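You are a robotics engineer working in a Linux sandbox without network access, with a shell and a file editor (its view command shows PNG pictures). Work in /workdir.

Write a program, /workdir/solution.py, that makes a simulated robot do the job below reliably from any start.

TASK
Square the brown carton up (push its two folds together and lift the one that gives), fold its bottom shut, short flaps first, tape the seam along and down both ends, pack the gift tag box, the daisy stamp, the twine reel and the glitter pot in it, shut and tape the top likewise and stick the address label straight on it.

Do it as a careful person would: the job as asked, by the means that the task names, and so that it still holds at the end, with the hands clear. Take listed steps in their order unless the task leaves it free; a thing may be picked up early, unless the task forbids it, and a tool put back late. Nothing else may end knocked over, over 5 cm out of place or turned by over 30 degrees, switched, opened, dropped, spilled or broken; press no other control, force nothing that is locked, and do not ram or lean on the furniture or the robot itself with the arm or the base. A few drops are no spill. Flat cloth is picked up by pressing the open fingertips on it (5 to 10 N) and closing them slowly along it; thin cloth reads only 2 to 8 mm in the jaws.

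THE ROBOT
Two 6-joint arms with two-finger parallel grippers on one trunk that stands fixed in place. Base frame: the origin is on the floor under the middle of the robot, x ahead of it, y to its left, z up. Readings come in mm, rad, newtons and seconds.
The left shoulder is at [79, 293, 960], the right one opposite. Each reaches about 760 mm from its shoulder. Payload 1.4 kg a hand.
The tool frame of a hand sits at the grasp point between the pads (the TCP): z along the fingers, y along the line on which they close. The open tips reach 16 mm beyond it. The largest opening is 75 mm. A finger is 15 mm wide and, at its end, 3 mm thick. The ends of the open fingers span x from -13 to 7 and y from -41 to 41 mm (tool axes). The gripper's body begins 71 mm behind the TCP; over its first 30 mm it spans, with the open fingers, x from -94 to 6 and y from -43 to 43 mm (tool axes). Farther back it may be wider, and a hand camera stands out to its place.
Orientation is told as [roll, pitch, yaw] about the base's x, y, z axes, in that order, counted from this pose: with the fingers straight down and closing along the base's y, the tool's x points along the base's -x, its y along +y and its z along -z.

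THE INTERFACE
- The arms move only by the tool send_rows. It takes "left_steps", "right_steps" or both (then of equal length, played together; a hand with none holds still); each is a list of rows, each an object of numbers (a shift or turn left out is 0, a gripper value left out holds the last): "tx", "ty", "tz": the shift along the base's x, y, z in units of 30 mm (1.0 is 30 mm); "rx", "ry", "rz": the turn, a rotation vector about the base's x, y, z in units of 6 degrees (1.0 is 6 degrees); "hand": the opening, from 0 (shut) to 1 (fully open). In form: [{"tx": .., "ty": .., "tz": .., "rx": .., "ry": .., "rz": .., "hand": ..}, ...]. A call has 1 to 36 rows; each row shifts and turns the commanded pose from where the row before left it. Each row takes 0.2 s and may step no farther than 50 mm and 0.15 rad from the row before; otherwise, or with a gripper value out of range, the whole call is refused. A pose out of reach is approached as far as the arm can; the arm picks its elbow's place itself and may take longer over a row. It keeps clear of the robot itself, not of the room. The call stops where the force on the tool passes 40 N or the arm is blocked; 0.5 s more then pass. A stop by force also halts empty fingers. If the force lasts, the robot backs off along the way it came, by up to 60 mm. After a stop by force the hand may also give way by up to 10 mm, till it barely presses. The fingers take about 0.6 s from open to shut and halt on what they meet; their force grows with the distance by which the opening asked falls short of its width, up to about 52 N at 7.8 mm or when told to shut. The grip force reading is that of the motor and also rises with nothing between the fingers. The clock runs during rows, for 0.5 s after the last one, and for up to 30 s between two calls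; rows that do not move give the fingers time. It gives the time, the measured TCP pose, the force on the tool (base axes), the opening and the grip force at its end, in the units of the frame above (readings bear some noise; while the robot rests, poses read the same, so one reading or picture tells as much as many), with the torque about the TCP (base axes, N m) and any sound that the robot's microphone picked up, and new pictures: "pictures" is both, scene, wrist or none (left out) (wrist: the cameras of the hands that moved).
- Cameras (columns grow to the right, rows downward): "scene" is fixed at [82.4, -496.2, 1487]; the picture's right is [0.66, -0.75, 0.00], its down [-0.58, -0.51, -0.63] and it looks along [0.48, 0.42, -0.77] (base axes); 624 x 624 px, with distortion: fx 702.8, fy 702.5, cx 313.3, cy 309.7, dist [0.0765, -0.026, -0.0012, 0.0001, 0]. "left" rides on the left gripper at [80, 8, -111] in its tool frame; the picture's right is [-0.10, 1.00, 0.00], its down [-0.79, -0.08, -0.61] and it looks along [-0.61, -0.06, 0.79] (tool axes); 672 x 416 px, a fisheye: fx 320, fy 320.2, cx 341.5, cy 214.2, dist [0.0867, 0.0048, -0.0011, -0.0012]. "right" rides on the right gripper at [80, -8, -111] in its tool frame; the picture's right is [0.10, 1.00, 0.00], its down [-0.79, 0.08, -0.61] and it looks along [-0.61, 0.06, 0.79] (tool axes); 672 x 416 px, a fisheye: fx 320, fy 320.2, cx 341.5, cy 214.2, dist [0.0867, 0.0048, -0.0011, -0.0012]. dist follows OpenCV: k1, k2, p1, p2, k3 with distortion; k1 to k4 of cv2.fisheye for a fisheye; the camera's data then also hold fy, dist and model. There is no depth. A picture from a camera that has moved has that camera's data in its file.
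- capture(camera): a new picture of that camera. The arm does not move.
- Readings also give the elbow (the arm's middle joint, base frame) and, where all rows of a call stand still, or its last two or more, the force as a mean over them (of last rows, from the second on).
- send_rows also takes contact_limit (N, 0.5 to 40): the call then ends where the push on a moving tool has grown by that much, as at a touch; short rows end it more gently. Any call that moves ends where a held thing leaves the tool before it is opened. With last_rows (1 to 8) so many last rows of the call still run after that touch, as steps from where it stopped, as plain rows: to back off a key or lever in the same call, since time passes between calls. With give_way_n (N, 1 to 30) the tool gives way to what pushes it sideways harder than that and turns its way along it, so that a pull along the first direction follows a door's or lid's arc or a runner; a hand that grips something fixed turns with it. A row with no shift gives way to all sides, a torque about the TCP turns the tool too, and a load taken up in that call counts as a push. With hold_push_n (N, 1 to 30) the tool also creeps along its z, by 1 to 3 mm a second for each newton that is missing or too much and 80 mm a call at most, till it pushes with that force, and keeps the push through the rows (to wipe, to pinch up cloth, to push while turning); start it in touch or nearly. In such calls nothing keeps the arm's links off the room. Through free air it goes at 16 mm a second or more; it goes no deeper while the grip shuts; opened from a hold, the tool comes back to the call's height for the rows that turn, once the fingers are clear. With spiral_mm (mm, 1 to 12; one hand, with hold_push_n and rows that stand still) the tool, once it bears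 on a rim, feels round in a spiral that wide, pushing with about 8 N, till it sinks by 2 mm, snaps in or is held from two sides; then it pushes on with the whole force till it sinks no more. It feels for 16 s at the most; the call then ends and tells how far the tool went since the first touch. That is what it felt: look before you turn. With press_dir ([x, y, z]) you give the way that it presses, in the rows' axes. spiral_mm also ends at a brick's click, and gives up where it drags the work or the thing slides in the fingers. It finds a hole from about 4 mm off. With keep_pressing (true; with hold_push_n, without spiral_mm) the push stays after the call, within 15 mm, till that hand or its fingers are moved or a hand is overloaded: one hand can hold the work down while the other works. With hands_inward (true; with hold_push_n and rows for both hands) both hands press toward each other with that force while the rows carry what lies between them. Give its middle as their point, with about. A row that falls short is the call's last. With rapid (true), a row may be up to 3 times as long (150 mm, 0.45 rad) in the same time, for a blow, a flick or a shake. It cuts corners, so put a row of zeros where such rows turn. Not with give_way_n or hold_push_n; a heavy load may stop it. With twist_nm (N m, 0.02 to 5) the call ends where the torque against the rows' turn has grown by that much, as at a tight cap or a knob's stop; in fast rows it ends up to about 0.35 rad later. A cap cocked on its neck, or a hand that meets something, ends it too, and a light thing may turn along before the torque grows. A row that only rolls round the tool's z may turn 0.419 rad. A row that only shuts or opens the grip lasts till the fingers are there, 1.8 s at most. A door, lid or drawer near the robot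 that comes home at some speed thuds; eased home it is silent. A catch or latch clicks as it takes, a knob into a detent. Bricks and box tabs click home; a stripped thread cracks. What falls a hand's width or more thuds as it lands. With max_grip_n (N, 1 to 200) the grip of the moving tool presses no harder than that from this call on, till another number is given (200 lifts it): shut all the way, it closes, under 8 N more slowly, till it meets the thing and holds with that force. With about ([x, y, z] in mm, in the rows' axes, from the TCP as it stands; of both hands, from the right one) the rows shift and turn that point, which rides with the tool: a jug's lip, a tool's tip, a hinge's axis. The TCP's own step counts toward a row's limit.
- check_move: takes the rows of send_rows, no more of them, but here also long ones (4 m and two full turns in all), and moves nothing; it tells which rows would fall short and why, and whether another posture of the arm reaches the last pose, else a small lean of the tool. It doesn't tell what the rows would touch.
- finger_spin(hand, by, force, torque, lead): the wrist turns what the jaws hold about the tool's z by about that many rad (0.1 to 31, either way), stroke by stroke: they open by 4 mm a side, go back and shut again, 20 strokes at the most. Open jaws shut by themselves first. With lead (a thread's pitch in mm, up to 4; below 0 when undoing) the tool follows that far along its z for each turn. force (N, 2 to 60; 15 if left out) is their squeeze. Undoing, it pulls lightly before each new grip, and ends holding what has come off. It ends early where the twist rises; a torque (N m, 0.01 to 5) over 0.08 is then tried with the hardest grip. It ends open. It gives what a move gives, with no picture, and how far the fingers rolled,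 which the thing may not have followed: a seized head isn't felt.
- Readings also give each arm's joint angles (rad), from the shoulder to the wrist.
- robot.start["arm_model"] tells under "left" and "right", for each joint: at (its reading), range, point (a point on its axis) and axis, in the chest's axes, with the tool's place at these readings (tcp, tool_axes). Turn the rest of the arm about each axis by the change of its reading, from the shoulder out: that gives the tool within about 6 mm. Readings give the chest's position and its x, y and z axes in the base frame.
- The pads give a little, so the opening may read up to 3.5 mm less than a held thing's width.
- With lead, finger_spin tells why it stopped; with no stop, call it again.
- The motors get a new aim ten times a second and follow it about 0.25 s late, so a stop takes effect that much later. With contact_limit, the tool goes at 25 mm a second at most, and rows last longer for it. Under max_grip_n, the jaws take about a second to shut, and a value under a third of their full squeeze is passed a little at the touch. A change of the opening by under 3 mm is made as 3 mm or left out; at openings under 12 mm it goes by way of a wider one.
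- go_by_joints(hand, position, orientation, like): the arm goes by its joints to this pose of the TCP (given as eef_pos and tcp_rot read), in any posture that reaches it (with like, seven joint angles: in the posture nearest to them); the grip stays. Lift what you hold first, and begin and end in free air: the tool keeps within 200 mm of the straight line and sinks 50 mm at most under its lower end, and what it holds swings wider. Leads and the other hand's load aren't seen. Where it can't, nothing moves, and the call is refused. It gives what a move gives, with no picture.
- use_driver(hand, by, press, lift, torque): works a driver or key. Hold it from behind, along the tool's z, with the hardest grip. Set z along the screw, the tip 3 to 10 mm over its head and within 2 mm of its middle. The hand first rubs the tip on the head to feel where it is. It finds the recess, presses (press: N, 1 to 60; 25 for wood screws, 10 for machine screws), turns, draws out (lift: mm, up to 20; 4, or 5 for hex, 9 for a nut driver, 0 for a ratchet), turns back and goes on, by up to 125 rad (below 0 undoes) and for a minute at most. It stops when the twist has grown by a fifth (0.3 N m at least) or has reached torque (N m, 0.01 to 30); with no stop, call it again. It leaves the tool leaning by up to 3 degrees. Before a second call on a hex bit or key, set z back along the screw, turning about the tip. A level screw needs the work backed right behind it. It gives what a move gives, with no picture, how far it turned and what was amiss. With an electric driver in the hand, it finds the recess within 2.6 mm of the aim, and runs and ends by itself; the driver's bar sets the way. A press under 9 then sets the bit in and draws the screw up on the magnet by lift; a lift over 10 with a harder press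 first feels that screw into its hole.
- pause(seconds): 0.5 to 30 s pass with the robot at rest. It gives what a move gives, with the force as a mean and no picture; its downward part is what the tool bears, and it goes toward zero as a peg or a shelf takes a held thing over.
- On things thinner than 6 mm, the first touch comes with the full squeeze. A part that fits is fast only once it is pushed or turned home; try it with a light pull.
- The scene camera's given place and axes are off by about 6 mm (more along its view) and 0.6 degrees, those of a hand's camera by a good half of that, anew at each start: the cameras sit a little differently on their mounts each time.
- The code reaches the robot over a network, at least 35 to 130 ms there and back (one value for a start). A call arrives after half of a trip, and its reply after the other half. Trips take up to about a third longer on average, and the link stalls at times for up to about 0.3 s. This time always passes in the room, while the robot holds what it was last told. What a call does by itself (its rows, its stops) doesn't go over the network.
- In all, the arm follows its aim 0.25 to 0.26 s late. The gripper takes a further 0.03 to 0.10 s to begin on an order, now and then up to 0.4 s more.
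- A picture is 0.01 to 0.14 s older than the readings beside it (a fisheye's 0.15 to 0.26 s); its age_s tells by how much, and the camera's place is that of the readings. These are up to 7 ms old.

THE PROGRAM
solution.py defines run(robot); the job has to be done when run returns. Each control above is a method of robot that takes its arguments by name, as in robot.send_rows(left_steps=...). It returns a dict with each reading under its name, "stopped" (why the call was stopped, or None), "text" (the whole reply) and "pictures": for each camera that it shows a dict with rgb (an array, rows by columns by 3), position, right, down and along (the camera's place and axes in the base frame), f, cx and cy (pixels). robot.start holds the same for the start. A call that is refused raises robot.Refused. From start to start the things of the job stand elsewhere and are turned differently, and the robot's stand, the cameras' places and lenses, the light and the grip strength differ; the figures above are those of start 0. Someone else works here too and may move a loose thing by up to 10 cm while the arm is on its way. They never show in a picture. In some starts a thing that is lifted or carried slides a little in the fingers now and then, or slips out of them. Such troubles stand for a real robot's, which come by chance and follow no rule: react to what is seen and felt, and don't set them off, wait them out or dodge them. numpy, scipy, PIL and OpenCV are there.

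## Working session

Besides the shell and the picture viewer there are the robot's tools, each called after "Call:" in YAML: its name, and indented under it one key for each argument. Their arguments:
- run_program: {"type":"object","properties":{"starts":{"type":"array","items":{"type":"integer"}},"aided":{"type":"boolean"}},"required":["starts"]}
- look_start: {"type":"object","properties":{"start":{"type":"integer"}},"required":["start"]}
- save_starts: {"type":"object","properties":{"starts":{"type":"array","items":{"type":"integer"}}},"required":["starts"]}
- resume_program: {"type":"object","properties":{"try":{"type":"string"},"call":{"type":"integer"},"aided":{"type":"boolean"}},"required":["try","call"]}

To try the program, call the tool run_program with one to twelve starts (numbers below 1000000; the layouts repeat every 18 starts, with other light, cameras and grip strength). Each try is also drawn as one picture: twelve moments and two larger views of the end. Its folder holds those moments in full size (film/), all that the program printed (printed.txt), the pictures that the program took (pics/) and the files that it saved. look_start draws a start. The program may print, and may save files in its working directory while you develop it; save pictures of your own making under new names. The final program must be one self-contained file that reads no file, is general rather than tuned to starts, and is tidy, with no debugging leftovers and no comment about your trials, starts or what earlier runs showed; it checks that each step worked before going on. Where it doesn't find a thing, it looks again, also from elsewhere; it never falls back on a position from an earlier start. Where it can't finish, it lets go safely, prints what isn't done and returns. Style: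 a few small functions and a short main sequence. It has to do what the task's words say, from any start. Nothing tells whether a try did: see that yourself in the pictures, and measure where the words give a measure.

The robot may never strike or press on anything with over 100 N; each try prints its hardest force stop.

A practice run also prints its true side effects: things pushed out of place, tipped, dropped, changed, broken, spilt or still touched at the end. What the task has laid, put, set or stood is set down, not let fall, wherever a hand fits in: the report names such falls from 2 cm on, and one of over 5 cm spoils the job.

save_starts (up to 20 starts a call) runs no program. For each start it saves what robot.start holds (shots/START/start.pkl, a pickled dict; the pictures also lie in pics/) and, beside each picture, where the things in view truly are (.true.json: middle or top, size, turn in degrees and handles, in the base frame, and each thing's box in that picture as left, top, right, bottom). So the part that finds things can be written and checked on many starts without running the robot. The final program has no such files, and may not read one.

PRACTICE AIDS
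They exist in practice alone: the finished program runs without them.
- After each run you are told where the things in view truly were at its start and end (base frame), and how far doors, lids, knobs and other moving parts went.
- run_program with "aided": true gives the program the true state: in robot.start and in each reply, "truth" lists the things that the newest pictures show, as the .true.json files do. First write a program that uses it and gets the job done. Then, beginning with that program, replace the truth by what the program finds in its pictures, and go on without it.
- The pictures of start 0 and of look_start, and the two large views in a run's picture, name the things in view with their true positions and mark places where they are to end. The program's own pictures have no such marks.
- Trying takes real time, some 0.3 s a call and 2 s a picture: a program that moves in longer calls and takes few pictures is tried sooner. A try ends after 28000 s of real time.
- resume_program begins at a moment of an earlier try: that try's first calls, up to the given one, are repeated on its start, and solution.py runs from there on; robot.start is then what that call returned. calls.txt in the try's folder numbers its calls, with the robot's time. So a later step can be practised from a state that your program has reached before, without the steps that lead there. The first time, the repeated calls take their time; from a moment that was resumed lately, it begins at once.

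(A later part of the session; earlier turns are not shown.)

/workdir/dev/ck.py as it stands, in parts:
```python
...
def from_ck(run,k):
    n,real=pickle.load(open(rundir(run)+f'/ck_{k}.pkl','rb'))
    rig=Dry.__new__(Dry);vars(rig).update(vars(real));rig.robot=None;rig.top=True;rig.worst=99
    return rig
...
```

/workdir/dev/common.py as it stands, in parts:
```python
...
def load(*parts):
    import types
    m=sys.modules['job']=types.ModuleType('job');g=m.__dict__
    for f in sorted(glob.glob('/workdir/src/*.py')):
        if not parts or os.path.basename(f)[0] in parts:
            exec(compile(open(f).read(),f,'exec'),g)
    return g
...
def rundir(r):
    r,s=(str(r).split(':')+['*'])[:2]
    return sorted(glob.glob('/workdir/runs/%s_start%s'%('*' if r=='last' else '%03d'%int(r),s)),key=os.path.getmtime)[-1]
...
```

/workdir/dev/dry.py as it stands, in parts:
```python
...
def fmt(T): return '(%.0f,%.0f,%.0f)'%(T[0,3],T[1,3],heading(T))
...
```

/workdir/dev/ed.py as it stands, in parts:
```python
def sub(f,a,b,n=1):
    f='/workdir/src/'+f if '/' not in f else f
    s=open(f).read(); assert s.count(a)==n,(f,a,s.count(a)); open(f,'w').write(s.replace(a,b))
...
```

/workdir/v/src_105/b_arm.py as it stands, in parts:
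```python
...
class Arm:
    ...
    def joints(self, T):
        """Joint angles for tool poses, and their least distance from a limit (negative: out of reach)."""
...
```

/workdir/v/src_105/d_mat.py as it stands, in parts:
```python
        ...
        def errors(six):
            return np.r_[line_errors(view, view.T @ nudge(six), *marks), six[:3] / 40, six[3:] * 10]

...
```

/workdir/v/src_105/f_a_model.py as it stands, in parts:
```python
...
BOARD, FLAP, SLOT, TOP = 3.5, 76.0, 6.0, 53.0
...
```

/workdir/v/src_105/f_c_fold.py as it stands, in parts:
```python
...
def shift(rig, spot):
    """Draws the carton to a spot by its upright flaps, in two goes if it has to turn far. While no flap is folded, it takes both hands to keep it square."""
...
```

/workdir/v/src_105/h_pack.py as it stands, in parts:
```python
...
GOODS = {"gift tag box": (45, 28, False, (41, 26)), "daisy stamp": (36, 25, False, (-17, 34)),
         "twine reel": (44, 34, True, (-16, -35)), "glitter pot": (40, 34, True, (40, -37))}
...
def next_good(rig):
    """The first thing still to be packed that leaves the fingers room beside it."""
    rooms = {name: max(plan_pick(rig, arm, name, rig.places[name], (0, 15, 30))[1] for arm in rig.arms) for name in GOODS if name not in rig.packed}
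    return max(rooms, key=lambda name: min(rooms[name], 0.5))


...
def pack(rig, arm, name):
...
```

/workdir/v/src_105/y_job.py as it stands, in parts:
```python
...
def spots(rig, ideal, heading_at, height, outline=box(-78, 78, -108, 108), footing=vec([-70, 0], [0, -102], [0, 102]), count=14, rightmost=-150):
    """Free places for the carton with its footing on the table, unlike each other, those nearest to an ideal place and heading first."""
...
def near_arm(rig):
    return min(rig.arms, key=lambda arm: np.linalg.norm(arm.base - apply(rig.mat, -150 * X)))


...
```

```bash
cd /workdir && cat src/f_b_see.py src/i_label.py; cat lg.sh; W=220 ./lg.sh 105:109 425 460
```

```text
# ---------------------------------------------------------------- seeing the carton

def hidden(eye, points, blocks):
    """Whether the line from the eye to each point passes through a block."""
    found = np.zeros(len(points), bool)
    for T, half in blocks:
        start = apply(T, eye)
        ends = (np.stack([-half, half])[:, None] - start) / (apply(T, points) - start + 1e-9)
        found |= ends.min(0).max(1) < np.minimum(ends.max(0).min(1), 1)
    return found


def outline(view, blocks):
    """Points on the visible rims of blocks: each one's block, its place in that block, the way out of it, and whether only the room lies beyond."""
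    eye, marks = view.T[:3, 3], []
    for k, (T, half) in enumerate(blocks):
        for axis, signs in itertools.product(np.nonzero(half > 10)[0], ((1, 1), (1, -1), (-1, 1), (-1, -1))):
            corner = np.insert(signs, axis, 0)
            if (corner * apply(T, eye) > half).sum() == 1:
                for local in corner * half + np.arange(4 - half[axis], half[axis] - 3, 7)[:, None] * np.eye(3)[axis]:
                    out = unit(np.cross(T[axis, :3], apply(inv(T), local) - eye))
                    marks.append((k, local, out * np.sign(out @ (corner @ T[:3, :3]))))
    owners, places, outs = map(np.array, zip(*marks))
    points = on_blocks(blocks, owners, places)
    seen = ~hidden(eye, points + 0.3 * outs + 3 * unit(eye - points), blocks)
    return owners[seen], places[seen], outs[seen], ~hidden(eye, 2 * (points + 2.5 * outs) - eye, blocks)[seen]


def on_blocks(blocks, owners, places):
    frames = inv(np.array([T for T, _ in blocks], float))[owners]
    return np.einsum("nij,nj->ni", frames[:, :3, :3], places) + frames[:, :3, 3]


def varied(carton, x):
    """The carton shifted by x[0:2], turned by x[2], sheared by x[3] and with its upper flaps bent by x[4:8]."""
    middle = carton.T[:3, 3]
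    slant = (turn(Z, carton.shear + x[3]) - turn(Z, carton.shear)) @ X * (HALF[0] - BOARD / 2)
    other = carton.moved(pose(middle + (*x[:2], 0), turn(Z, x[2])) @ pose(-middle) @ carton.T @ pose(slant), carton.shear + x[3])
    for (kind, side), more in zip(PANELS, x[4:]):
        other.folds[kind, side, 1] += more
    return other


def search_carton(view, carton, reach, turns, shear):
    """The carton with this shear, at that place nearby where its outline lies on edges and parts brown from the rest best."""
    kind = cv2.blur((2 * tan(view) - 1) * view.clear, (3, 3))
    tones = tones_of(view)
    edges = cv2.blur(np.minimum(np.linalg.norm(cv2.morphologyEx(tones, cv2.MORPH_GRADIENT, np.ones((3, 3))), axis=2) / 0.3, 1), (5, 5)) * view.clear
    shifts = vec(*itertools.product(*[np.arange(-reach, reach + 1, max(reach / 22, 6))] * 2, [0]))
    options = []
    for turned in turns:
        blocks = varied(carton, (0, 0, turned, shear - carton.shear)).blocks()
        owners, places, outs, outer = outline(view, blocks)
        points, outs = on_blocks(blocks, owners, places)[outer][::2] + shifts[:, None], outs[outer][::2]
        scores = (view.sample(kind, points - 5 * outs) - view.sample(kind, points + 5 * outs) + view.sample(edges, points)).mean(1)
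        scores -= np.linalg.norm(shifts, axis=1) / 1000 + abs(turned) / 300
        options.append((scores.max(), (*shifts[scores.argmax(), :2], turned, shear - carton.shear)))
    return varied(carton, max(options)[1])


def find_edges(view, tones, carton, reach):
    """For the points of the outline that no arm hides: their blocks, places, ways out, the strongest edge near each, its weight, and which are outer ones."""
    blocks = carton.blocks()
    owners, places, outs, outer = outline(view, blocks)
    points, across = on_blocks(blocks, owners, places), np.arange(-reach - 1.5, reach + 1.6, 0.5)
    along = unit(np.cross(outs, points - view.T[:3, 3]))[:, None, None] * vec(-3, -1, 1, 3)[:, None]
    patch = points[:, None, None] + outs[:, None, None] * across[:, None, None] + along
    colours = view.sample(tones, patch).mean(2)
    steps = np.linalg.norm(colours[:, 6:] - colours[:, :-6], axis=2)
    top = (steps * (1 - 0.5 * (across[3:-3] / reach) ** 2)).argmax(1)
    weights = np.clip(steps[np.arange(len(top)), top] / 0.3, 0, 1) * (top > 0) * (top < steps.shape[1] - 1)
    seen = view.sample(view.clear, patch).min((1, 2)) > 0.5
    return [part[seen] for part in (owners, places, outs, points + across[3:-3][top, None] * outs, weights, outer)]


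def tones_of(view):
    """Brightness and two colour differences, in which an edge counts the same in light and in shade."""
    r, g, b = np.log(cv2.split(cv2.GaussianBlur(view.rgb.astype(np.float32), (0, 0), 0.7) + 12))
    return np.dstack([0.2 * (r + g + b), r - g, (r + g) / 2 - b])


def fit_carton(view, carton):
    """Fits the carton to the edges in a picture. Returns it, and how much of its outline was found and how much was missed."""
    x, tones = np.zeros(8), tones_of(view)
    spread = vec(20, 20, 10, 4 if carton.stands() else 0.01 + 0.5 * (carton.shear > -80), *[6 if carton.folds[kind, side, 1] < 70 else 0.01 for kind, side in PANELS])
    for reach in (9, 7, 5, 3, 3):
        owners, places, outs, found, weights, outer = find_edges(view, tones, varied(carton, x), reach)

        def misses(x):
            return np.r_[weights * (0.6 + 0.4 * outer) * ((on_blocks(varied(carton, x).blocks(), owners, places) - found) * outs).sum(1), 2 * x / spread]

        fit = least_squares(misses, x, lambda x: np.column_stack([misses(x + 0.2 * e) for e in np.eye(8)]) / 0.2 - misses(x)[:, None] / 0.2,
                            loss="soft_l1", f_scale=0.7, x_scale=spread, max_nfev=6)
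        x = fit.x
    good = (np.abs(fit.fun[:-8]) < 1.5 * weights) & (weights > 0.25)
    return varied(carton, x), good[outer].sum(), (~good)[outer].sum()


def flap_angle(view, carton, kind, side):
    """The angle of an upper flap at which the carton's edges show best, or the expected one if that is near it."""
    tones, options = tones_of(view), []
    for angle in range(-12, 136 if kind == "short" else int(carton.folds[kind, side, 1]) + 3, 3):
        trial = carton.moved()
        trial.folds[kind, side, 1] = angle
        options.append(((find_edges(view, tones, trial, 2.5)[4] - 0.3).sum() - abs(angle - carton.folds[kind, side, 1]) / 15, angle))
    return max(options)[1] if abs(max(options)[1] - carton.folds[kind, side, 1]) > 12 else carton.folds[kind, side, 1]


def tape_shown(view, carton):
    """How much of the shut seams shows tape, less how much of them shows none: 1 for a whole seam."""
    seams = vec(*itertools.product((-10, 10), range(-95, 96, 10), (1, -1)))
    points = apply(carton.T, seams * (1, 1, TOP + 2))
    shown = vec(*[carton.folds["long", 1, end] > 80 for end in seams[:, 2]]) * ~hidden(view.T[:3, 3], points, carton.blocks())
    return 2 * np.mean(shown * view.sample((2 * np.float32(coloured(view, (15, 45), (0.62, 1))) - 1) * view.clear, points[None]))


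def sight_carton(view, carton, shears=None, others=(), widths=2):
    """The carton as a picture shows it, sought first where it was and then ever farther, also as one of the others. None, if it does not show well."""
    fits, guesses = [], [(carton, shear) for shear in shears or [carton.shear]]
    guesses += [(other, shear) for other in others for shear in (UNSQUARED if other.shear < -20 else [other.shear])]
    for reach, turns, doubt in ((18, (-6, 0, 6), 0), (114, range(-36, 37, 6), 25), (220, range(-72, 73, 9), 35))[:widths]:
        fits += [(*fit_carton(view, search_carton(view, guess, reach, turns, shear)), doubt, guess) for guess, shear in guesses if doubt or guess is carton]
        fitted, found, missed, _, guess = max(fits, key=lambda fit: fit[1] - fit[2] - fit[3] - 2 * abs(fit[0].shear - fit[4].shear)
                                              + (75 * tape_shown(view, fit[0]) if others else 0))
        note("  fit", reach, [(round(f[0].shear), *f[1:3]) for f in fits])
        if found > 50 + 4 * missed and (doubt or not others or carton.is_tube()):
            break
    return guess.moved(fitted.T, fitted.shear) if found > 45 + 1.4 * missed else None


def locate(rig, shears=()):
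    """Measures where the carton is, and how the flaps stand that have been worked on. If an arm is in the way, the free hands go aside first."""
    if rig.robot is None:
        return
    for aside in (False, True):
        rig.rest(*[arm for arm in rig.arms if aside and arm.taken_at is None])
        view = rig.look()
        seen = sight_carton(view, rig.carton, shears or [rig.carton.shear + more for more in (0, -15, 15)[:1 + 2 * aside]], rig.or_else, 2 + aside)
        if seen and (aside or view.sample(view.clear, apply(seen.T, HALF * vec(*itertools.product((-1, 0, 1), repeat=3)))[None]).mean() > 0.6 + 0.2 * bool(rig.unsure)):
            break
    rig.expect(seen, "the carton is not to be seen as it should stand")
    for kind, side in rig.unsure:
        seen.folds[kind, side, 1] = flap_angle(view, seen, kind, side)
    rig.or_else, rig.unsure = [], []
    located(rig, view, seen)
    vars(rig.carton).update(vars(seen))


def glance(rig):
    """Measures the carton without moving an arm, if enough of it shows."""
    view = rig.robot and rig.look()
    seen = view and sight_carton(view, rig.carton)
    if seen:
        located(rig, view, seen)
        vars(rig.carton).update(vars(seen))


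def approach(rig, plans, within_mm=2):
    """Takes hands to the first poses of their plans, and makes sure that the carton has not been moved meanwhile."""
    first, *others = plans
    rig.rest(*[arm for arm in others if room_left(first, first.joints(plans[first][0])[0], arm_blocks(arm)) < 25])
    for arm, plan in plans.items():
        rig.travel(arm, plan[0], within=within_mm)
    seen = rig.robot and sight_carton(rig.look(), rig.carton)
    note("approach", seen and gap(seen.T, rig.carton.T))
    rig.expect(not seen or within(seen.T, rig.carton.T, 12, 6), "the carton was moved")


# ---------------------------------------------------------------- the label

LABEL, PINCHED = vec(57, 38), 13
LABEL_PLACE = pose((31, 0, TOP), turn(Z, -90))


def label_ways(frames, tips, dips):
    """Paths of the fingertips through points of a label's frames, jaws above and below it, and what each costs."""
    options = vec(*itertools.product(dips, (0, -15, 15), (1, -1)))
    axes = np.array([turn(Y, dip) @ turn(Z, yaw) @ facing(X, side * Y) for dip, yaw, side in options])
    return frames @ tip_at(tips, axes[:, None]), options[:, 0] / 6 + np.abs(options[:, 1]) / 8


def plan_label(rig):
    """The left hand's way to peel the label off its feeder, and its way to lay it on the far half of the top, far end first."""
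    arm, end = rig.left, (PINCHED - LABEL[0]) * X
    things = rig.fixtures(*rig.carton.blocks(), but=["label"])
    arc = LABEL[0] * X + turn(Y, vec(50, 50, 35, 20, 10, 3, 3)) @ (end - (LABEL[0] - 2) * X) + vec([0, 0, 20], *[[0, 0, 0]] * 5, [-45, 0, 12])
    takes = label_ways(rig.places["feeder"], end + vec([-35, 0, 6], [1, 0, 6], [-5, 0, 35], [-15, 0, 90]), range(10, 56, 5))
    lays = label_ways(rig.carton.T @ LABEL_PLACE, arc, range(25, 66, 5))
    pairs = [[best(arm, paths[k::6], things, opening, costs[k::6]) for (paths, costs), opening in ((takes, 0.45), (lays, 0.1))] for k in range(6)]
    return [rig.adopt(arm, *plan) for plan in max(pairs, key=lambda pair: pair[0][0] + pair[1][0])]


def lay_label(rig):
    left = rig.left
    rig.grip({left: 0.45})
    for _ in range(3):
        place = rig.places["label"] = rig.places["feeder"]
        take, lay = plan_label(rig)
        rig.travel(left, take[0], within=1.5)
        if not find(rig, "feeder") or within(place, rig.places["feeder"], 5, 4):
            break
    snap(rig, "label", left)
    rig.move({left: take[1]}, speed=8, within=1.5)
    rig.grip({left: 0}, rows=6)
    note("label width", left.width)
    del rig.places["label"]
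    rig.go({left: take[2:]}, speed=6)
    left.held = vec([0, 0, 50, 40], [0, 0, 90, 45])
    rig.travel(left, lay[0], speed=25, within=2)
    left.unload()
    snap(rig, "over")
    rig.go({left: lay[1:-1]}, speed=6)
    press_top(rig, rig.right, vec([LABEL_PLACE[0, 3], -10, 0]), 8, arm_blocks(left))
    rig.grip({left: 0.12})
    rig.move({left: lay[-1]}, speed=5)
    for arm in rig.arms:
        lift_off(rig, arm)


def smooth_down(rig, place):
    """Presses the fingertips on the label all over, place by place."""
    spots = vec(*[(x * (1 if y else -1), y, 0) for y in (-26, 0, 26) for x in np.linspace(48, -48, 7)])
    paths = touch(apply(place, spots), Z, STEEP[:, None])[0]
    arm, plan = rig.either({arm: best(arm, paths, rig.around(arm), 0, 8 * STEEP[:, 2, 2]) for arm in rig.arms})
    rig.grip({arm: 0})
    rig.travel(arm, pose(12 * Z) @ plan[0], within=2)
    rig.go({arm: [goal for T in plan for goal in (pose(9 * Z) @ T, pose(9 * Z) @ T, T, *[(T, -9 * Z)] * 3, T, pose(9 * Z) @ T)]}, speed=20)
    lift_off(rig, arm)
#!/bin/bash
# lg.sh RUN[:start] [from call] [to call]
r=${1%%:*}; s=${1#*:}; [ "$s" = "$1" ] && s='*'
if [ "$r" = last ]; then d=$(ls -dt /workdir/runs/*_start$s | head -1); else d=$(ls -d /workdir/runs/$(printf %03d $((10#$r)))_start$s | head -1); fi; echo $d
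awk -v a=${2:-0} -v b=${3:-99999} -F'[][]' '/^\[/{n=$2+0} n>=a&&n<=b' $d/log.txt | sed 's/array//g; s/np.float64//g; s/  */ /g; s/\[ /[/g; s/\.0,/,/g; s/\. / /g; s/\.\]/]/g' | cut -c1-${W:-260}
/workdir/runs/105_start109
[425] [409 -138 769] -15.0 14 fb90 bb90 lb90 rb90 ft3 lw89 76.0 [0.2 0.9 -4.4] [1.7 0.9 4.3]
[426] [411 -125 756] -15.0 7 fb90 bb90 lb90 rb90 lw89 82.0 [-2.3 -0.8 -2.9] [4.9 2 4.7]
[427] [411 -128 756] -17.0 6 fb90 bb90 lb90 rb90 lw89 87.0 [-9.1 0.1 -13.9] [0 -3.3 3.6]
[428] [406 -142 748] -16.0 6 fb90 bb90 lb90 rb90 ft4 lw89 90.0 [-5.4 4.5 -13.9] [-0.4 -1.4 3.8]
[429] [404 -133 742] -16.0 0 fb90 bb90 lb90 rb90 lw89 90.0 [-0.4 1.7 1.7] [-2.5 -1.4 -1.1]
[432] fit 18 [(1, np.int64(232), np.int64(23))]
[432] fit 114 [(1, np.int64(232), np.int64(23)), (1, np.int64(232), np.int64(23)), (2, np.int64(154), np.int64(138)), (0, np.int64(212), np.int64(19))]
[432] located [405.7 -142.9 818.5] shear 0.5 moved [21.5 7.1] err [1 -9.7 -0.2] -0.6 tilt 0 flaps [0 0 0 0] 
[432] plan left 98.7 4.4 turn_over/stand_up
[435] fit 18 [(1, np.int64(223), np.int64(24))]
[435] approach [0 0]
[437] pinched [2.6]
[438] [461 -31 805] -24.0 77 bb90 lb90 lw89 raised [5.2 -1.2 5.4]
[439] [457 -50 792] -24.0 90 bb90 lb90 bt10 lw89 stood [4.2 -3.3 -3.3]
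[444] fit 18 [(0, np.int64(177), np.int64(14))]
[444] fit 114 [(0, np.int64(177), np.int64(14)), (0, np.int64(177), np.int64(14)), (-1, np.int64(195), np.int64(24))]
[444] located [430.8 -125.6 793 ] shear 0.2 moved [10.6 0.1] err [2.6 -10.3 1 ] 0.1 tilt 90 flaps [0 0 0 0] bb90 lb90 lw89
[444] CHECKPOINT 9 t 839.0 real 1473 cpu 127
[444] ===== pack the goods
[445] fit 18 [(0, np.int64(169), np.int64(21))]
[445] located [431.3 -125.9 793 ] shear -0.3 moved [0.7 0 ] err [3.8 -10.9 1 ] 0.1 tilt 90 flaps [0 0 0 0] bb90 lb90 lw89
[445] rehearsed trial [7] 0.9
[445] plan right 104.5 10.1 pack_goods/shift/hold
[448] STOPPED short [([363.2, 143.1])] pack_goods/shift/hold/pinch/approach/travel
[448] TROUBLE a hand was stopped: out of reach persist/pack_goods/shift/hold/pinch/approach/travel/go/expect
[449] [459 -45 792] -24.0 90 bb90 lb90 lw89 trouble
[454] STOPPED short [([44.3, 0.5])] withdraw
[456] fit 18 [(0, np.int64(219), np.int64(6))]
[456] located [430.2 -125.1 793 ] shear 0.5 moved [1.4 0.2] err [2 -9.9 1 ] -0.2 tilt 90 flaps [0 0 0 0] 
[456] rehearsed trial [7] 1.0
[456] plan right 104.5 10.1 pack_goods/shift/hold
[458] STOPPED short [([367.9, 142.4])] pack_goods/shift/hold/pinch/approach/travel
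[458] TROUBLE a hand was stopped: out of reach persist/pack_goods/shift/hold/pinch/approach/travel/go/expect
[459] [459 -45 792] -24.0 90 bb90 lw89 trouble
```

```bash
cd /workdir && sed -n '445,455p' runs/105_start109/trace.txt | cut -c1-900; echo; sed -n '438,442p' runs/105_start118/trace.txt | cut -c1-700; cat dev/ck.py; diff v/src_104/y_job.py src/y_job.py; diff v/src_104/b_room.py src/b_room.py; diff v/src_104/c_rig.py src/c_rig.py
```

```text
445 t=839.0 capture [('camera', 'scene')] pack_goods/locate/look stopped=None  
446 t=878.9 send_rows [('left_steps', 27)] pack_goods/shift/hold/rest/travel stopped=None L [270.6, 378.9, 1035.5] F[2.5, -0.2, 2.2] w44.9 
447 t=880.4 send_rows [('right_steps', 3)] pack_goods/shift/hold/pinch/grip stopped=None R [59.5, -523.6, 1037.0] F[0.7, -2.0, 0.6] w38.0 
448 t=883.2 send_rows [('right_steps', 36)] pack_goods/shift/hold/pinch/approach/travel stopped=None R [207.0, -412.2, 1011.2] F[0.9, -1.4, 2.4] w38.0 right hand out of reach, approached as far as the arm can: row 9 (row 9: joint 6 at its end (1 is at the shoulder); short by 18.0 mm and 0.122 rad)
449 t=883.2 capture [('camera', 'scene')] troubled/snap/look stopped=None  
450 t=884.6 send_rows [('left_steps', 3), ('max_grip_n', 200)] withdraw/grip stopped=None L [269.9, 379.2, 1035.4] F[2.5, -0.9, 1.4] w67.0 
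451 t=886.0 send_rows [('left_steps', 4)] withdraw stopped=None L [263.6, 376.0, 1091.7] F[-3.2, -1.1, -3.8] w67.0 
452 t=887.2 send_rows [('left_steps', 3)] withdraw/rest/travel stopped=None L [272.4, 361.2, 1029.6] F[2.2, 2.6, 2.0] w67.0 
453 t=888.5 send_rows [('right_steps', 3), ('max_grip_n', 200)] withdraw/grip stopped=None R [207.0, -412.1, 1010.9] F[-0.6, -0.3, 1.4] w61.1 
454 t=889.5 send_rows [('right_steps', 4)] withdraw stopped=None R [203.6, -410.8, 1035.5] F[-2.5, -0.3, -4.6] w61.1 right hand out of reach, approached as far as the arm can: row 2 (row 2: joint 4, 6 at its end (1 is at the shoulder); short by 5.0 mm and 0.0 rad)
455 t=892.9 send_rows [('right_steps', 14)] withdraw/rest/travel stopped=None R [55.1, -525.4, 1030.2] F[1.2, 1.7, -1.8] w61.1 

438 t=888.2 capture [('camera', 'scene')] pack_goods/locate/look stopped=None  
439 t=929.1 send_rows [('left_steps', 32)] pack_goods/shift/hold/rest/travel stopped=None L [278.1, 385.6, 1035.5] F[-1.5, -2.4, -3.0] w44.6 
440 t=930.7 send_rows [('right_steps', 3)] pack_goods/shift/hold/pinch/grip stopped=None R [53.8, -529.9, 1040.2] F[0.0, -0.6, -1.2] w38.2 
441 t=933.7 send_rows [('right_steps', 36)] pack_goods/shift/hold/pinch/approach/travel stopped=None R [202.3, -404.2, 1011.1] F[-2.3, -3.3, 1.6] w38.2 right hand out of reach, approached as far as the arm can: row 10 (row 10: joint 6 at its end (1 is at the shoulder); short by 22.0 mm and 0.14 rad)
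442 t=933.7 capture [('camera', 'scene')] troubled/snap/look stopped=None  
from dry import *
def from_ck(run,k):
    n,real=pickle.load(open(rundir(run)+f'/ck_{k}.pkl','rb'))
    rig=Dry.__new__(Dry);vars(rig).update(vars(real));rig.robot=None;rig.top=True;rig.worst=99
    return rig
if __name__=='__main__':
    rig=from_ck(sys.argv[1],sys.argv[2]);VERB[0]=len(sys.argv)>4
    print('carton',fmt(rig.carton.T),'gun',fmt(rig.places['gun']),'leaflet',fmt(inv(rig.mat)@rig.places['leaflet']))
    try:
        for words,f in STEPS[int(sys.argv[2]):int(sys.argv[3])+1]: LOG.append('|'+f.__name__);f(rig)
    except Trouble as e: print(e)
    print(' '.join(LOG))
138d137
<             rig.expect(rig.carton.folds["long", side, 1] >= 20, "a long flap did not stay bent")
163,164d161
<     locate(rig)
<     rig.expect(min(rig.carton.folds["long", side, 1] for side in (1, -1)) > 40, "a long flap sprang back")
194,195c191,192
<         for name in [name for name in GOODS if name not in rig.packed]:
<             pack(rig, near_arm(rig), name)
---
>         for _ in GOODS:
>             pack(rig, arm, next_good(rig))
201c198
<     for name in [name for name in GOODS if name not in rig.packed]:
---
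>     while len(rig.packed) < len(GOODS):
203,204c200,201
<         find(rig, name)
<         pack(rig, arm, name)
---
>         find(rig, next_good(rig))
>         pack(rig, arm, next_good(rig))
255,256c252,254
<     """Does a step, and begins it anew if something goes wrong. Tells whether it was done."""
<     for _ in range(tries):
---
>     """Does a step, and begins it anew if something goes wrong, making do with less room each time. Tells whether it was done."""
>     for attempt in range(tries):
>         rig.least = -2.5 - 1.5 * attempt
```

```bash
cd /workdir/dev && cat dry.py && cat > t1.py <<'E'
from ck import *
import sys
rig=from_ck(sys.argv[1],9)
import dry
R=rig.right
print('q now',np.degrees(R.joints(R.goal)[0]),'errors',np.degrees(R.errors[:6]))
orig=route
def spy(arm,goal,blocks,want=30):
    out=orig(arm,goal,blocks,want)
    if rig_real[0]: print(arm.side,'route',np.degrees(arm.joints(arm.goal)[0]),[np.degrees(v).round() for v in out])
    return out
rig_real=[False]
G=orig.__globals__; G['route']=spy
arm=near_arm(rig)
sp=spots(rig,(425,-215*arm.sign),arm.bearing,TOP)
print([fmt(s) for s in sp], fmt(rig.carton.T))
rig_real[0]=True
shift(rig,sp[7])
E
OMP_NUM_THREADS=1 python3 t1.py 105:109
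```

```text
"""Kinematic rehearsal of the job's steps in all layouts."""
from common import *
import time,traceback
g=load();globals().update({k:v for k,v in g.items() if k[:2]!='__'})
LAY=pickle.load(open('/workdir/dev/layouts.pkl','rb'))
def true_layout(s):
    d=dict(LAY[s]);t=truth(s)
    mat=d['mat']
    off=vec(-10,-2,0)
    def P(n,z,dy=90):
        return flat_pose(*(vec(*t[n]['centre'])+off)[:2],heading(mat)+wrap(t[n]['yaw']+dy-heading(mat),180),z)
    if 'address label' in t: d['label']=P('address label',815)
    else: d['label']=mat@pose((80,310,75))
    if 'picking tray' in t: d['tray']=P('picking tray',740)
    else: d['tray']=mat@pose((-100,320,0))
    return d
LOG=[];VERB=[False]
class Dry(Rehearsal):
    def adopt(s,arm,merit,mark,path):
        if s.top: LOG.append('%s%.0f'%(arm.side[0],mark)+'!'*int(mark<0))
        if VERB[0]: print('     ','' if s.top else '   (trial)',sys._getframe(1).f_code.co_name,sys._getframe(2).f_code.co_name,arm.side,'%.1f %.1f'%(merit,mark))
        return path if s.top else Rehearsal.adopt(s,arm,merit,mark,path)
    def expect(s,fact,words):
        if not fact and 'no place' in words: raise Trouble(words)
    def travel(s,arm,goal,things=(),**k):
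        try: Rehearsal.travel(s,arm,goal,things)
        except Trouble:
            if VERB[0]: print('      NOWAY',arm.side,sys._getframe(1).f_code.co_name,sys._getframe(2).f_code.co_name)
            if not s.top: raise
            LOG.append('NOWAY'+arm.side[0]+'!');s.move({arm:goal})
def trial(rig,least):
    t=Dry(rig,least);t.top=False;return t
def note(*a):
    if a[0]=='rehearsed': LOG.append('<%s:%s>'%(a[2][0] if a[2] else '',a[3]))
    if a[0]=='strength' and sys._getframe(1).f_locals['rig'].top: LOG.append('S%d/%d,%.2f,%.2f'%a[1:])
g['note']=note;g['Rehearsal']=trial
for n in ('snap','brief','gunlog','located','noted'): g[n]=lambda *a,**k:None
def setup(s):
    d=true_layout(s)
    rig=Dry.__new__(Dry);rig.robot=None;rig.top=True;rig.worst=99;rig.least=-2.5
    rig.left,rig.right=rig.arms=Arm('left'),Arm('right');rig.mat=mat=d['mat'];rig.scene_camera=pose(start(s)['pictures']['scene']['position']);rig.or_else=[];rig.unsure=[];rig.packed={};rig.sounds=''
    for a in rig.arms: a.goal=a.aim=a.reading=pose((270,-a.sign*300,1010),turn(Y,-15)@DOWN);a.q=a.wanted=a.joints(a.goal)[0];a.width=40;a.force=np.zeros(3)
    rig.places={"table":mat,"room":mat,"trunk":np.eye(4),"leaflet":d['leaflet']@pose(-10*X,turn(Y,42)),"gun":d['gun'],"feeder":d['label'],"label":d['label'],"tray":d['tray']}
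    rig.places.update({n:d['tray']@pose((x,y,4),turn(Z,90)) for n,(x,y) in zip(GOODS,((42,38),(-42,-42),(-42,42),(42,-47)))})
    rig.homes={};rig.carton=lying(flat_pose(*d['flat'][:2,3],heading(d['flat'])),FLAT)
    rig.rest(*rig.arms)
    return rig
Arm.accept=lambda s:None
def fmt(T): return '(%.0f,%.0f,%.0f)'%(T[0,3],T[1,3],heading(T))
def main(job):
    ss=[int(x) for x in sys.argv[1].split(',')] if len(sys.argv)>1 and sys.argv[1]!='all' else range(18)
    VERB[0]=len(sys.argv)>2 and sys.argv[2]=='v'
    def one(s):
        LOG.clear();rig=setup(s);t=time.time()
        try: job(rig,s)
        except Trouble as e: LOG.append('TROUBLE '+str(e))
        print(s,' '.join(LOG),'cpu%.0f'%(time.time()-t),flush=True)
    ss=list(ss)
    if len(ss)>1 and os.fork()==0:
        for s in ss[1::2]: one(s)
        os._exit(0)
    for s in (ss[::2] if len(ss)>1 else ss): one(s)
    if len(ss)>1: os.wait()
q now [-89.82 -19.14  18.39  70.73   0.24  -0.12] errors [-0.19 -0.55  0.01  1.33 -0.43 -4.34]
['(425,-215,13)', '(395,-235,11)', '(395,-195,17)', '(445,-245,8)', '(445,-185,17)', '(465,-215,12)', '(425,-215,25)', '(425,-215,1)', '(415,-265,6)', '(416,-165,21)', '(365,-215,16)', '(375,-265,6)', '(376,-165,23)', '(475,-265,5)'] (431,-126,66)
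left route [-56.06  48.74 -36.63  38.23  12.13 -32.48] [array([-54.,  44., -35.,  39.,   7., -30.]), array([-54.,  44., -35.,  39.,   7., -30.]), array([ 20., -19.,  19.,  70.,  -0.,   0.])]
right route [-89.82 -19.14  18.39  70.73   0.24  -0.12] [array([ 27.,  -3.,  19.,  51.,  24., -36.]), array([ 27.,  -3.,  19.,  51.,  24., -36.]), array([ 34.,   0.,  23.,  41.,  16., -29.])]
right route [35.49  1.47 22.38 36.62  5.52 -9.64] [array([ 35.,   1.,  22.,  37.,   6., -10.])]
```

```bash
cd /workdir/dev && cat > t1.py <<'E'
from ck import *
import sys
rig=from_ck(sys.argv[1],9)
d=pickle.load(open(sorted(glob.glob(rundir(sys.argv[1])+'/v_%04d_carton.pkl'%int(sys.argv[2])))[0],'rb'))
rig.carton=d['seen']
R=rig.right
VERB[0]=True
orig=route
def spy(arm,goal,blocks,want=30):
    out=orig(arm,goal,blocks,want)
    print(arm.side,'route',np.degrees(arm.joints(arm.goal)[0]),[np.degrees(v).round() for v in out])
    return out
G=orig.__globals__; G['route']=spy
arm=near_arm(rig)
sp=spots(rig,(425,-215*arm.sign),arm.bearing,TOP)
shift(rig,sp[int(sys.argv[3])])
d=pickle.load(open(sorted(glob.glob(rundir(sys.argv[1])+'/v_*_trouble.pkl'))[0],'rb'))
print({k:np.degrees(v[1]) for k,v in d['arms'].items()})
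E
sed -i '1a import glob' t1.py; OMP_NUM_THREADS=1 python3 t1.py 105:109 445 7; OMP_NUM_THREADS=1 python3 t1.py 105:118 438 7;  W=220 ../lg.sh 105:118 438 441
```

```text
       either hold right 104.5 10.1
left route [-56.06  48.74 -36.63  38.23  12.13 -32.48] [array([-54.,  44., -35.,  39.,   7., -30.]), array([-54.,  44., -35.,  39.,   7., -30.]), array([ 20., -19.,  19.,  70.,  -0.,   0.])]
right route [-89.82 -19.14  18.39  70.73   0.24  -0.12] [array([ 27.,  -3.,  19.,  51.,  24., -35.]), array([ 27.,  -3.,  19.,  51.,  24., -35.]), array([ 34.,   0.,  23.,  41.,  15., -29.])]
       either hold right 104.5 10.0
right route [35.41  1.53 22.32 36.63  5.59 -9.76] [array([35.,  2., 22., 37.,  5., -9.])]
{'left': array([ 22.4 , -15.7 ,  14.91,  72.88,  -3.08,   2.12]), 'right': array([-42.23, -32.03,  30.89,  81.47,  -7.98, 117.11])}
       either hold right 104.4 9.9
left route [-60.64  42.59 -25.8   35.19  16.83 -38.73] [array([-59.,  37., -24.,  35.,  12., -36.]), array([-59.,  37., -24.,  35.,  12., -36.]), array([ 20., -19.,  19.,  70.,  -0.,   0.])]
right route [-90.   -19.38  18.83  70.23   0.27  -0.18] [array([ 30., -12.,  27.,  53.,  25., -38.]), array([ 30., -12.,  27.,  53.,  25., -38.]), array([ 38.,  -9.,  32.,  42.,  16., -30.])]
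{'left': array([ 20.91, -17.02,  16.28,  69.21,   0.41,   1.09]), 'right': array([-39.48, -31.63,  30.09,  83.59, -10.21, 113.67])}
/workdir/runs/105_start118
[438] fit 18 [(1, np.int64(199), np.int64(5))]
[438] located [383.3 -125 793 ] shear 0.9 moved [0.3 0.1] err [-8 -6.3 1 ] 0.3 tilt 90 flaps [0 0 0 0] bb90 lb90 lw89
[438] rehearsed trial [5] 0.9
[438] plan right 104.4 9.9 pack_goods/shift/hold
[441] STOPPED short [([335.2, 132.4])] pack_goods/shift/hold/pinch/approach/travel
[441] TROUBLE a hand was stopped: out of reach persist/pack_goods/shift/hold/pinch/approach/travel/go/expect
```

```bash
cd /workdir && python3 - <<'E'
import sys; sys.path.insert(0,'/workdir/dev'); from ed import *
sub('y_job.py','''        for _ in GOODS:
            pack(rig, arm, next_good(rig))
''','''        for _ in GOODS:
            pack(rig, near_arm(rig), next_good(rig))
''')
E
cat dev/ed.py; grep -n "near_arm(rig), next" src/y_job.py; W=200 ./lg.sh 105:110 325 365 | grep -v "fit\|CHECKP\|approach"; W=200 ./lg.sh 105:120 335 402 | grep -v "fit\|CHECKP\|approach\|plan"
```

```text
def sub(f,a,b,n=1):
    f='/workdir/src/'+f if '/' not in f else f
    s=open(f).read(); assert s.count(a)==n,(f,a,s.count(a)); open(f,'w').write(s.replace(a,b))
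def fn(f,name,new):
    "replace a top-level function or a method"
    import re
    f='/workdir/src/'+f; s=open(f).read()
    m=re.search(r'^( *)def %s\(.*?(?=\n+^\1(?:def |class |@)|\n+^[^\s]|\n*\Z)'%name,s,re.S|re.M); assert m,name
    open(f,'w').write(s[:m.start()]+new.strip('\n')+s[m.end():])
192:            pack(rig, near_arm(rig), next_good(rig))
/workdir/runs/105_start110
[326] gun width 22.3 0.22048217601827197
[329] plan left 103.4 6.4 tape_end/run_tape/tape/hold_seam
[334] [402 -162 866] -42.0 90 lb89 fb54 bb54 rb88 lw89 l [1.5 -1.9 6.4] [0.1 0.3 -0.4]
[335] [402 -162 866] -42.0 90 lb89 fb76 bb76 rb89 lw89 l [0.2 0.6 3.7] [0 0 -5]
[336] [401 -162 866] -42.0 90 lb90 fb90 bb90 rb90 lw88 l [1.1 1.4 1.1] [0 0 -7]
[337] [402 -162 866] -42.0 90 lb90 fb90 bb90 rb90 lw88 l [1.1 1.4 0.6] [0 0 -11]
[339] plan right 110.8 10.8 tape_end/run_tape/tape/roll
[340] [402 -162 866] -42.0 90 lb90 fb90 bb90 rb90 lw88 r [-2.4 0.5 -1 ] [0 0 0] l [2 1 1.3] [0 0 -13.5]
[341] [402 -162 866] -42.0 90 lb90 fb90 bb90 rb90 lw88 r [-0.5 -0.4 -0.3] [-4.9 4.4 0 ] l [1.1 1 0.7] [2.9 -2.7 -14 ]
[344] [402 -162 866] -42.0 90 lb90 fb90 bb90 rb90 lw88 r [2.2 2.1 2.5] [-4.6 5.2 0.7] l [1.1 1 0.7] [2.9 -2.7 -14 ]
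[345] [402 -162 866] -42.0 90 lb90 fb90 bb90 rb90 lw88 r [-1.7 -0.5 -1.3] [0.4 1.1 0.7] l [1.5 0.9 0.7] [0 0 -13.5]
[345] [402 -162 866] -42.0 90 lb90 fb90 bb90 rb90 lw88 roller [1.5 -121.4 40.3] th 264 F [-2.6 -1.2 -7.2] 
[346] [402 -162 866] -42.0 90 lb90 fb90 bb90 rb90 lw88 wall
[347] located [454.4 -124.7 867 ] shear -0.5 moved [0.4 0.5] err [0 -18.8 1 ] -0.6 tilt 90 flaps [90 90 90 90] lb90 fb90 bb90 rb90 lw88
[349] plan right 110.8 10.8 tape_end/run_tape/tape/roll
[350] [402 -162 866] -42.0 90 lb90 fb90 bb90 rb90 lw88 r [-0.7 2 2.3] [0 0 0] l [1.7 0.6 1.8] [0 0 -13.5]
[351] [402 -162 866] -42.0 90 lb90 fb90 bb90 rb90 lw88 r [0.4 0 0.8] [-6.7 6.2 0.3] l [0.8 1.4 0.6] [4 -3.7 -14 ]
[354] [402 -162 866] -42.0 90 lb90 fb90 bb90 rb90 lw88 r [2.4 1 2.7] [-6.2 7.2 0.9] l [1.2 1 0.8] [4 -3.7 -14 ]
[357] [402 -162 866] -42.0 90 lb90 fb90 bb90 rb90 lw88 r [-5.3 -2.3 -5 ] [-0.4 0.3 0.9] l [1.4 0.8 0.7] [0 0 -13.5]
[357] [402 -162 866] -42.0 90 lb90 fb90 bb90 rb90 lw88 roller [5.2 -122.9 44 ] th 263 F [2.2 -1.2 -5.4] 
[358] [402 -162 866] -42.0 90 lb90 fb90 bb90 rb90 lw88 wall
[359] located [454.5 -124.6 867 ] shear -0.5 moved [0.1 0.1] err [-0 -18.6 1 ] -0.6 tilt 90 flaps [90 90 90 90] lb90 fb90 bb90 rb90 lw88
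[359] TROUBLE the tape did not take hold persist/tape_end/run_tape/tape/expect
[360] [402 -162 866] -42.0 90 lb90 fb90 bb90 rb90 lw88 trouble
/workdir/runs/105_start120
[335] [392 -170 866] -41.0 90 lb91 fb74 bb75 rb89 lw89 l [0.4 -0.6 2.2] [0 0 -5]
[336] [391 -169 866] -41.0 90 lb91 fb89 bb89 rb90 lw89 l [1.6 -0.5 0.6] [0 0 -7]
[337] [391 -169 866] -40.0 90 lb91 fb90 bb90 rb90 lw89 l [2.2 -0.1 0.7] [0 0 -11]
[340] [391 -169 866] -40.0 90 lb91 fb90 bb90 rb90 lw89 r [-0.2 0.3 -0.6] [0 0 0] l [2.7 -0.7 0.5] [0 0 -13.9]
[341] [391 -169 866] -40.0 90 lb91 fb90 bb90 rb90 lw89 r [-1.5 -0.7 -2.7] [-4.9 4.3 -0.1] l [1.4 -0.9 1.3] [3 -2.5 -14 ]
[344] [391 -168 866] -40.0 90 lb91 fb90 bb90 rb90 lw89 r [1.5 1.5 2.5] [-5.2 4.5 1.1] l [1.7 -1.2 1.6] [3 -2.5 -14 ]
[345] [391 -169 866] -40.0 90 lb91 fb90 bb90 rb90 lw89 r [-3.1 0.5 -2.5] [-0.1 0.5 1.3] l [2.7 -0.8 1.5] [0 0 -13.9]
[345] [391 -169 866] -40.0 90 lb91 fb90 bb90 rb90 lw89 roller [1.6 -123.2 41.5] th 263 F [-2.4 -0.6 -7.3] rip rip, rip
[346] [391 -169 866] -40.0 90 lb91 fb90 bb90 rb90 lw89 wall
[347] located [453.7 -115.3 867 ] shear -1.6 moved [1.2 0.2] err [11.2 -3.2 1 ] -0.5 tilt 90 flaps [90 90 90 90] lb91 fb90 bb90 rb90 lw89
[348] [391 -169 866] -40.0 90 lb91 fb90 bb90 rb90 lw89 r [-0.2 -1.9 2.2] [0 0 0]
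[350] [391 -169 866] -40.0 90 lb91 fb90 bb90 rb90 lw89 r [1 1 0.8] [-0.4 -0.4 0.1]
[353] [391 -169 866] -40.0 90 lb91 fb90 bb90 rb90 lw89 r [6.3 -1.5 5.4] [-0.2 -0.2 -0.6]
[356] [391 -169 866] -40.0 90 lb91 fb90 bb90 rb90 lw89 r [1.3 1.4 3.6] [0.2 0.2 -2.9]
[357] [391 -169 866] -40.0 90 lb91 fb90 bb90 rb90 lw89 r [-0.5 1.3 1.7] [0.5 -0 -9.6]
[357] [391 -169 866] -40.0 90 lb91 fb90 bb90 rb90 lw89 roller [-0.7 -90.2 62.3] th 255 F [5.3 -0.7 5.8] rip rip, rip rip
[358] [391 -169 866] -40.0 90 lb91 fb90 bb90 rb90 lw89 corner
[361] [391 -169 866] -40.0 90 bb90 fb90 rb90 lb91 lw89 r [2.5 1.2 0.2] [-0.4 0.3 -11 ]
[362] [391 -169 866] -40.0 90 lb91 bb90 fb90 rb90 lw89 r [2.4 0.5 -0.1] [0.2 0.7 -11.2]
[363] [391 -169 866] -40.0 90 lb91 fb90 bb90 rb90 lw89 r [2 -0.5 -1.3] [0.7 1 -11.5]
[364] [391 -169 866] -40.0 90 lb91 fb90 bb90 rb90 lw89 r [0 -0.5 -3.1] [1.4 1.2 -12.4]
[364] [391 -169 866] -40.0 90 lb91 fb90 bb90 rb90 lw89 roller [0.4 80.3 67.1] th 233 F [1.1 -1 8.5] rip rip rip, rip rip rip, rip
[365] [391 -169 866] -40.0 90 lb91 fb90 bb90 rb90 lw89 along
[366] located [453.5 -115.3 867 ] shear -1.4 moved [0.2 0.1] err [11.3 -3.6 1 ] -0.4 tilt 90 flaps [90 90 90 90] lb91 fb90 bb90 rb90 lw89
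[370] [391 -169 866] -40.0 90 lb91 bb90 fb90 rb91 lw89 r [-1.2 1 -2.1] [-0.4 0.3 -9 ]
[373] [391 -169 866] -40.0 90 lb91 bb90 fb90 rb91 lw89 r [3.8 -1.9 2.9] [1.2 0.3 -2.4]
[376] [391 -169 866] -40.0 90 lb91 bb90 fb90 rb91 lw89 r [-2 2.8 -1.1] [1.5 0.9 -0.9]
[377] [391 -169 866] -40.0 90 lb91 bb90 fb90 rb91 lw89 r [0.4 -0.7 -1.7] [1.6 0.7 -1.4]
[377] [391 -169 866] -40.0 90 lb91 bb90 fb90 rb91 lw89 roller [0.3 125.2 40.7] th 226 F [0 -0.3 -1.5] rip rip, rip rip rip, rip rip
[378] [391 -169 866] -40.0 90 lb91 bb90 fb90 rb91 lw89 r [-1.4 0 -3.5] [4.6 -3.9 0 ] l [2.3 -0.8 0.7] [-1.6 1.4 -17.5]
[379] [391 -169 866] -40.0 90 lb91 bb90 fb90 rb91 lw89 r [0.4 0.2 -1.8] [4.7 -3.8 -0.8] l [1.6 -1.6 0.7] [-1.6 1.4 -17.5]
[379] [391 -169 866] -40.0 90 lb91 bb90 fb90 rb91 lw89 roller [-0.4 120.7 6.8] th 224 F [-3.9 1.7 -0.2] , rip rip rip, rip rip rip rip
[380] [391 -169 866] -40.0 90 lb91 bb90 fb90 rb91 lw89 down
[383] [391 -169 866] -40.0 90 lb91 bb90 fb90 rb91 lw89 r [1 -3.3 -4.2] [5.4 -2.9 -1.6] l [1.6 -1.5 0.6] [-1.4 1.2 -17.9]
[386] [392 -169 866] -40.0 90 lb91 bb90 fb90 rb91 lw89 r [2.6 -9 -5.7] [4.4 -2.4 -2.1] l [1.8 -1.7 1.8] [-0.9 0.7 -18.7]
[386] [392 -169 866] -40.0 90 lb91 bb90 fb90 rb91 lw89 roller [5.2 128.3 10.7] th 255 F [-4.7 5.3 -4.9] rip rip, rip rip rip rip snap
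[388] [391 -169 866] -40.0 90 lb91 bb90 fb90 rb91 lw89 r [0.3 1.7 -0.4] [0.3 0.3 -0.1] l [2.1 -1.7 1.4] [0 0 -19.9]
[388] [391 -169 866] -40.0 90 lb91 bb90 fb90 rb91 lw89 roller [-1.5 149.6 15.4] th 254 F [-0.5 0.2 -5.9] rip rip, rip rip rip rip snap
[389] [391 -169 866] -40.0 90 lb91 bb90 fb90 rb91 lw89 cut
[399] located [453 -115.4 867 ] shear -1.0 moved [0.5 0.2] err [11 -3.8 1 ] -0.6 tilt 90 flaps [90 90 90 90] 
[400] TROUBLE the tape does not cover the seam persist/tape_end/expect
[401] [391 -169 866] -40.0 90 trouble
```

```bash
cd /workdir && ls runs/105_start110/*.pkl | sed 's/.*\///' | tr '\n' ' ' | cut -c1-3000 | tr ' ' '\n' | grep "v_03" | tr '\n' ' '; echo; ls runs/105_start120/v_03[4-9]*.pkl runs/105_start120/v_040*.pkl| sed 's/.*\///' | tr '\n' ' '; cat dev/sheet.py
```

```text
v_0314_pressed.pkl v_0318_carton.pkl v_0324_find_gun.pkl v_0346_wall.pkl v_0347_carton.pkl v_0358_wall.pkl v_0359_carton.pkl v_0360_trouble.pkl v_0376_trouble.pkl v_0385_trouble.pkl v_0394_trouble.pkl 
v_0346_wall.pkl v_0347_carton.pkl v_0358_corner.pkl v_0365_along.pkl v_0366_carton.pkl v_0380_down.pkl v_0389_cut.pkl v_0399_carton.pkl v_0401_trouble.pkl v_0408_carton.pkl from common import *
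# sheet.py RUN pattern [crop] [size] [cols]
d=rundir(sys.argv[1]);pats=sys.argv[2].split(',')
fs=[]
for f in sorted(glob.glob(d+'/v_*.pkl')):
    n=int(os.path.basename(f)[2:6])
    for p in pats:
        if (('-' in p and int(p.split('-')[0])<=n<=int(p.split('-')[1])) if '-' in p else (n==int(p) if p.isdigit() else p in os.path.basename(f))): fs.append(f);break
crop=[int(x) for x in sys.argv[3].split(',')] if len(sys.argv)>3 else [60,60,560,560]
size=int(sys.argv[4]) if len(sys.argv)>4 else 380
cols=int(sys.argv[5]) if len(sys.argv)>5 else 4
g=load();ims=[]
for f in fs[:24]:
    v=loadview(g,f);im=v.rgb.copy()
    if os.environ.get('DRAW') and (v.info.get('seen') or v.info['carton']):
        c=v.info.get('seen') or v.info['carton'];b=c.blocks();o,p,_,_=g['outline'](v,b)
        for px in v.project(g['on_blocks'](b,o,p)): cv2.circle(im,tuple(map(int,px)),1,(0,255,255),-1)
    if im.shape[0]==624: im=im[crop[1]:crop[3],crop[0]:crop[2]]
    im=cv2.resize(im,(size,int(size*im.shape[0]/im.shape[1])),interpolation=cv2.INTER_AREA if size<im.shape[1] else cv2.INTER_CUBIC)
    cv2.putText(im,os.path.basename(f)[2:-4],(3,14),0,.5,(255,255,0),1);ims.append(im)
save('a',grid(ims,min(cols,len(ims))));print(d,len(fs))
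```

```bash
cd /workdir/dev && python3 sheet.py 105:120 346,358,365,380,389,399,401,408 130,130,480,480 400 4 && cp ../v/a.png ../v/b.png && python3 sheet.py 105:110 324,346,358,360,376,385 130,130,480,480 450 3; grep -n "heard" ../runs/105_start110/trace.txt | sed -n '1,40p' | cut -c1-60,200-400 | tail; sed -n '340,346p;360,375p' ../runs/105_start110/trace.txt | cut -c1-330
```

```text
/workdir/runs/105_start120 8
/workdir/runs/105_start110 6
340 t=716.0 send_rows [('right_steps', 2), ('left_steps', 2)] tape_end/run_tape/tape/roll/work stopped=None L [393.3, -57.0, 936.7] F[-1.3, 1.3, 14.6] w22.9 R [561.4, -203.8, 1066.0] F[7.3, -1.4, -3.9] w21.7 
341 t=717.2 send_rows [('right_steps', 3), ('left_steps', 3)] tape_end/run_tape/tape/roll/work stopped=None L [394.8, -58.2, 937.6] F[-3.1, 2.1, 16.4] w22.9 R [557.5, -200.1, 1063.7] F[9.9, -5.3, -3.6] w21.7 
342 t=719.0 send_rows [('right_steps', 6), ('left_steps', 6)] tape_end/run_tape/tape/roll/work stopped=None L [394.8, -58.2, 937.6] F[-3.9, 3.0, 17.0] w22.9 R [549.0, -195.4, 1090.7] F[5.9, -6.4, -7.4] w21.7 
343 t=719.7 send_rows [('right_steps', 1), ('left_steps', 1)] tape_end/run_tape/tape/roll/work stopped=None L [394.8, -58.1, 937.6] F[-3.4, 2.8, 17.3] w22.9 R [549.2, -194.7, 1092.8] F[5.7, -5.9, -5.8] w21.7 
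344 t=720.5 send_rows [('right_steps', 1), ('left_steps', 1)] tape_end/run_tape/tape/roll/work stopped=None L [394.8, -58.1, 937.6] F[-3.3, 3.1, 16.9] w22.9 R [548.8, -194.3, 1094.4] F[2.1, -6.4, -7.7] w21.7 
345 t=721.7 send_rows [('right_steps', 3), ('left_steps', 3)] tape_end/run_tape/tape/roll/work stopped=None L [393.1, -56.9, 936.4] F[-1.0, 2.0, 14.8] w22.9 R [552.1, -194.5, 1102.7] F[-2.6, -1.2, -7.2] w21.7 
346 t=721.7 capture [('camera', 'scene')] tape_end/run_tape/tape/snap/look stopped=None  
360 t=735.2 capture [('camera', 'scene')] troubled/snap/look stopped=None  
361 t=739.3 send_rows [('left_steps', 3), ('max_grip_n', 200)] withdraw/grip stopped=None L [393.5, -56.1, 936.8] F[-0.6, 1.0, 15.2] w45.0 
362 t=740.6 send_rows [('left_steps', 4)] withdraw stopped=None L [349.7, -9.8, 940.4] F[-0.7, -0.2, 2.7] w45.9 
363 t=744.7 send_rows [('left_steps', 17)] withdraw/rest/travel stopped=None L [247.1, 438.9, 1021.6] F[1.8, 1.2, 0.5] w45.6 
364 t=753.0 send_rows [('right_steps', 36)] withdraw/put_back/travel stopped=None R [468.1, -365.7, 1075.9] F[0.2, 0.4, -2.3] w21.7 
365 t=757.5 send_rows [('right_steps', 20)] withdraw/put_back/travel stopped=None R [366.9, -459.3, 797.6] F[-1.2, 2.1, -2.4] w21.7 
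366 t=759.3 send_rows [('right_steps', 6)] withdraw/put_back/move stopped=None R [380.7, -459.9, 784.4] F[-4.5, 3.1, 10.5] w21.7 
367 t=760.0 send_rows [('right_steps', 1)] withdraw/put_back/set_free stopped=None R [380.0, -460.2, 783.2] F[-3.7, 0.8, 13.1] w21.7 
368 t=761.4 send_rows [('right_steps', 3), ('max_grip_n', 200)] withdraw/put_back/set_free/grip stopped=None R [370.0, -459.5, 765.4] F[0.3, 0.0, 1.3] w47.7 
369 t=762.6 send_rows [('right_steps', 3)] withdraw/put_back/set_free/move stopped=None R [361.3, -463.1, 796.7] F[0.0, -0.3, -2.6] w47.7 
370 t=763.5 send_rows [('right_steps', 2)] withdraw/put_back/set_free/move stopped=None R [370.2, -461.5, 815.5] F[-0.3, 0.3, -2.6] w47.7 
371 t=764.9 send_rows [('right_steps', 3), ('max_grip_n', 200)] withdraw/grip stopped=None R [370.6, -461.9, 816.1] F[0.9, 0.0, -1.1] w69.8 
372 t=766.3 send_rows [('right_steps', 4)] withdraw stopped=None R [368.5, -460.4, 874.5] F[-0.4, 0.3, -1.6] w69.8 
373 t=769.1 send_rows [('right_steps', 11)] withdraw/rest/travel stopped=None R [61.6, -510.1, 1034.0] F[0.8, 0.5, -2.6] w69.8 
374 t=769.1 capture [('camera', 'scene')] tape_end/locate/look stopped=None  
375 t=769.1 capture [('camera', 'scene')] tape_end/locate/look stopped=None  
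```

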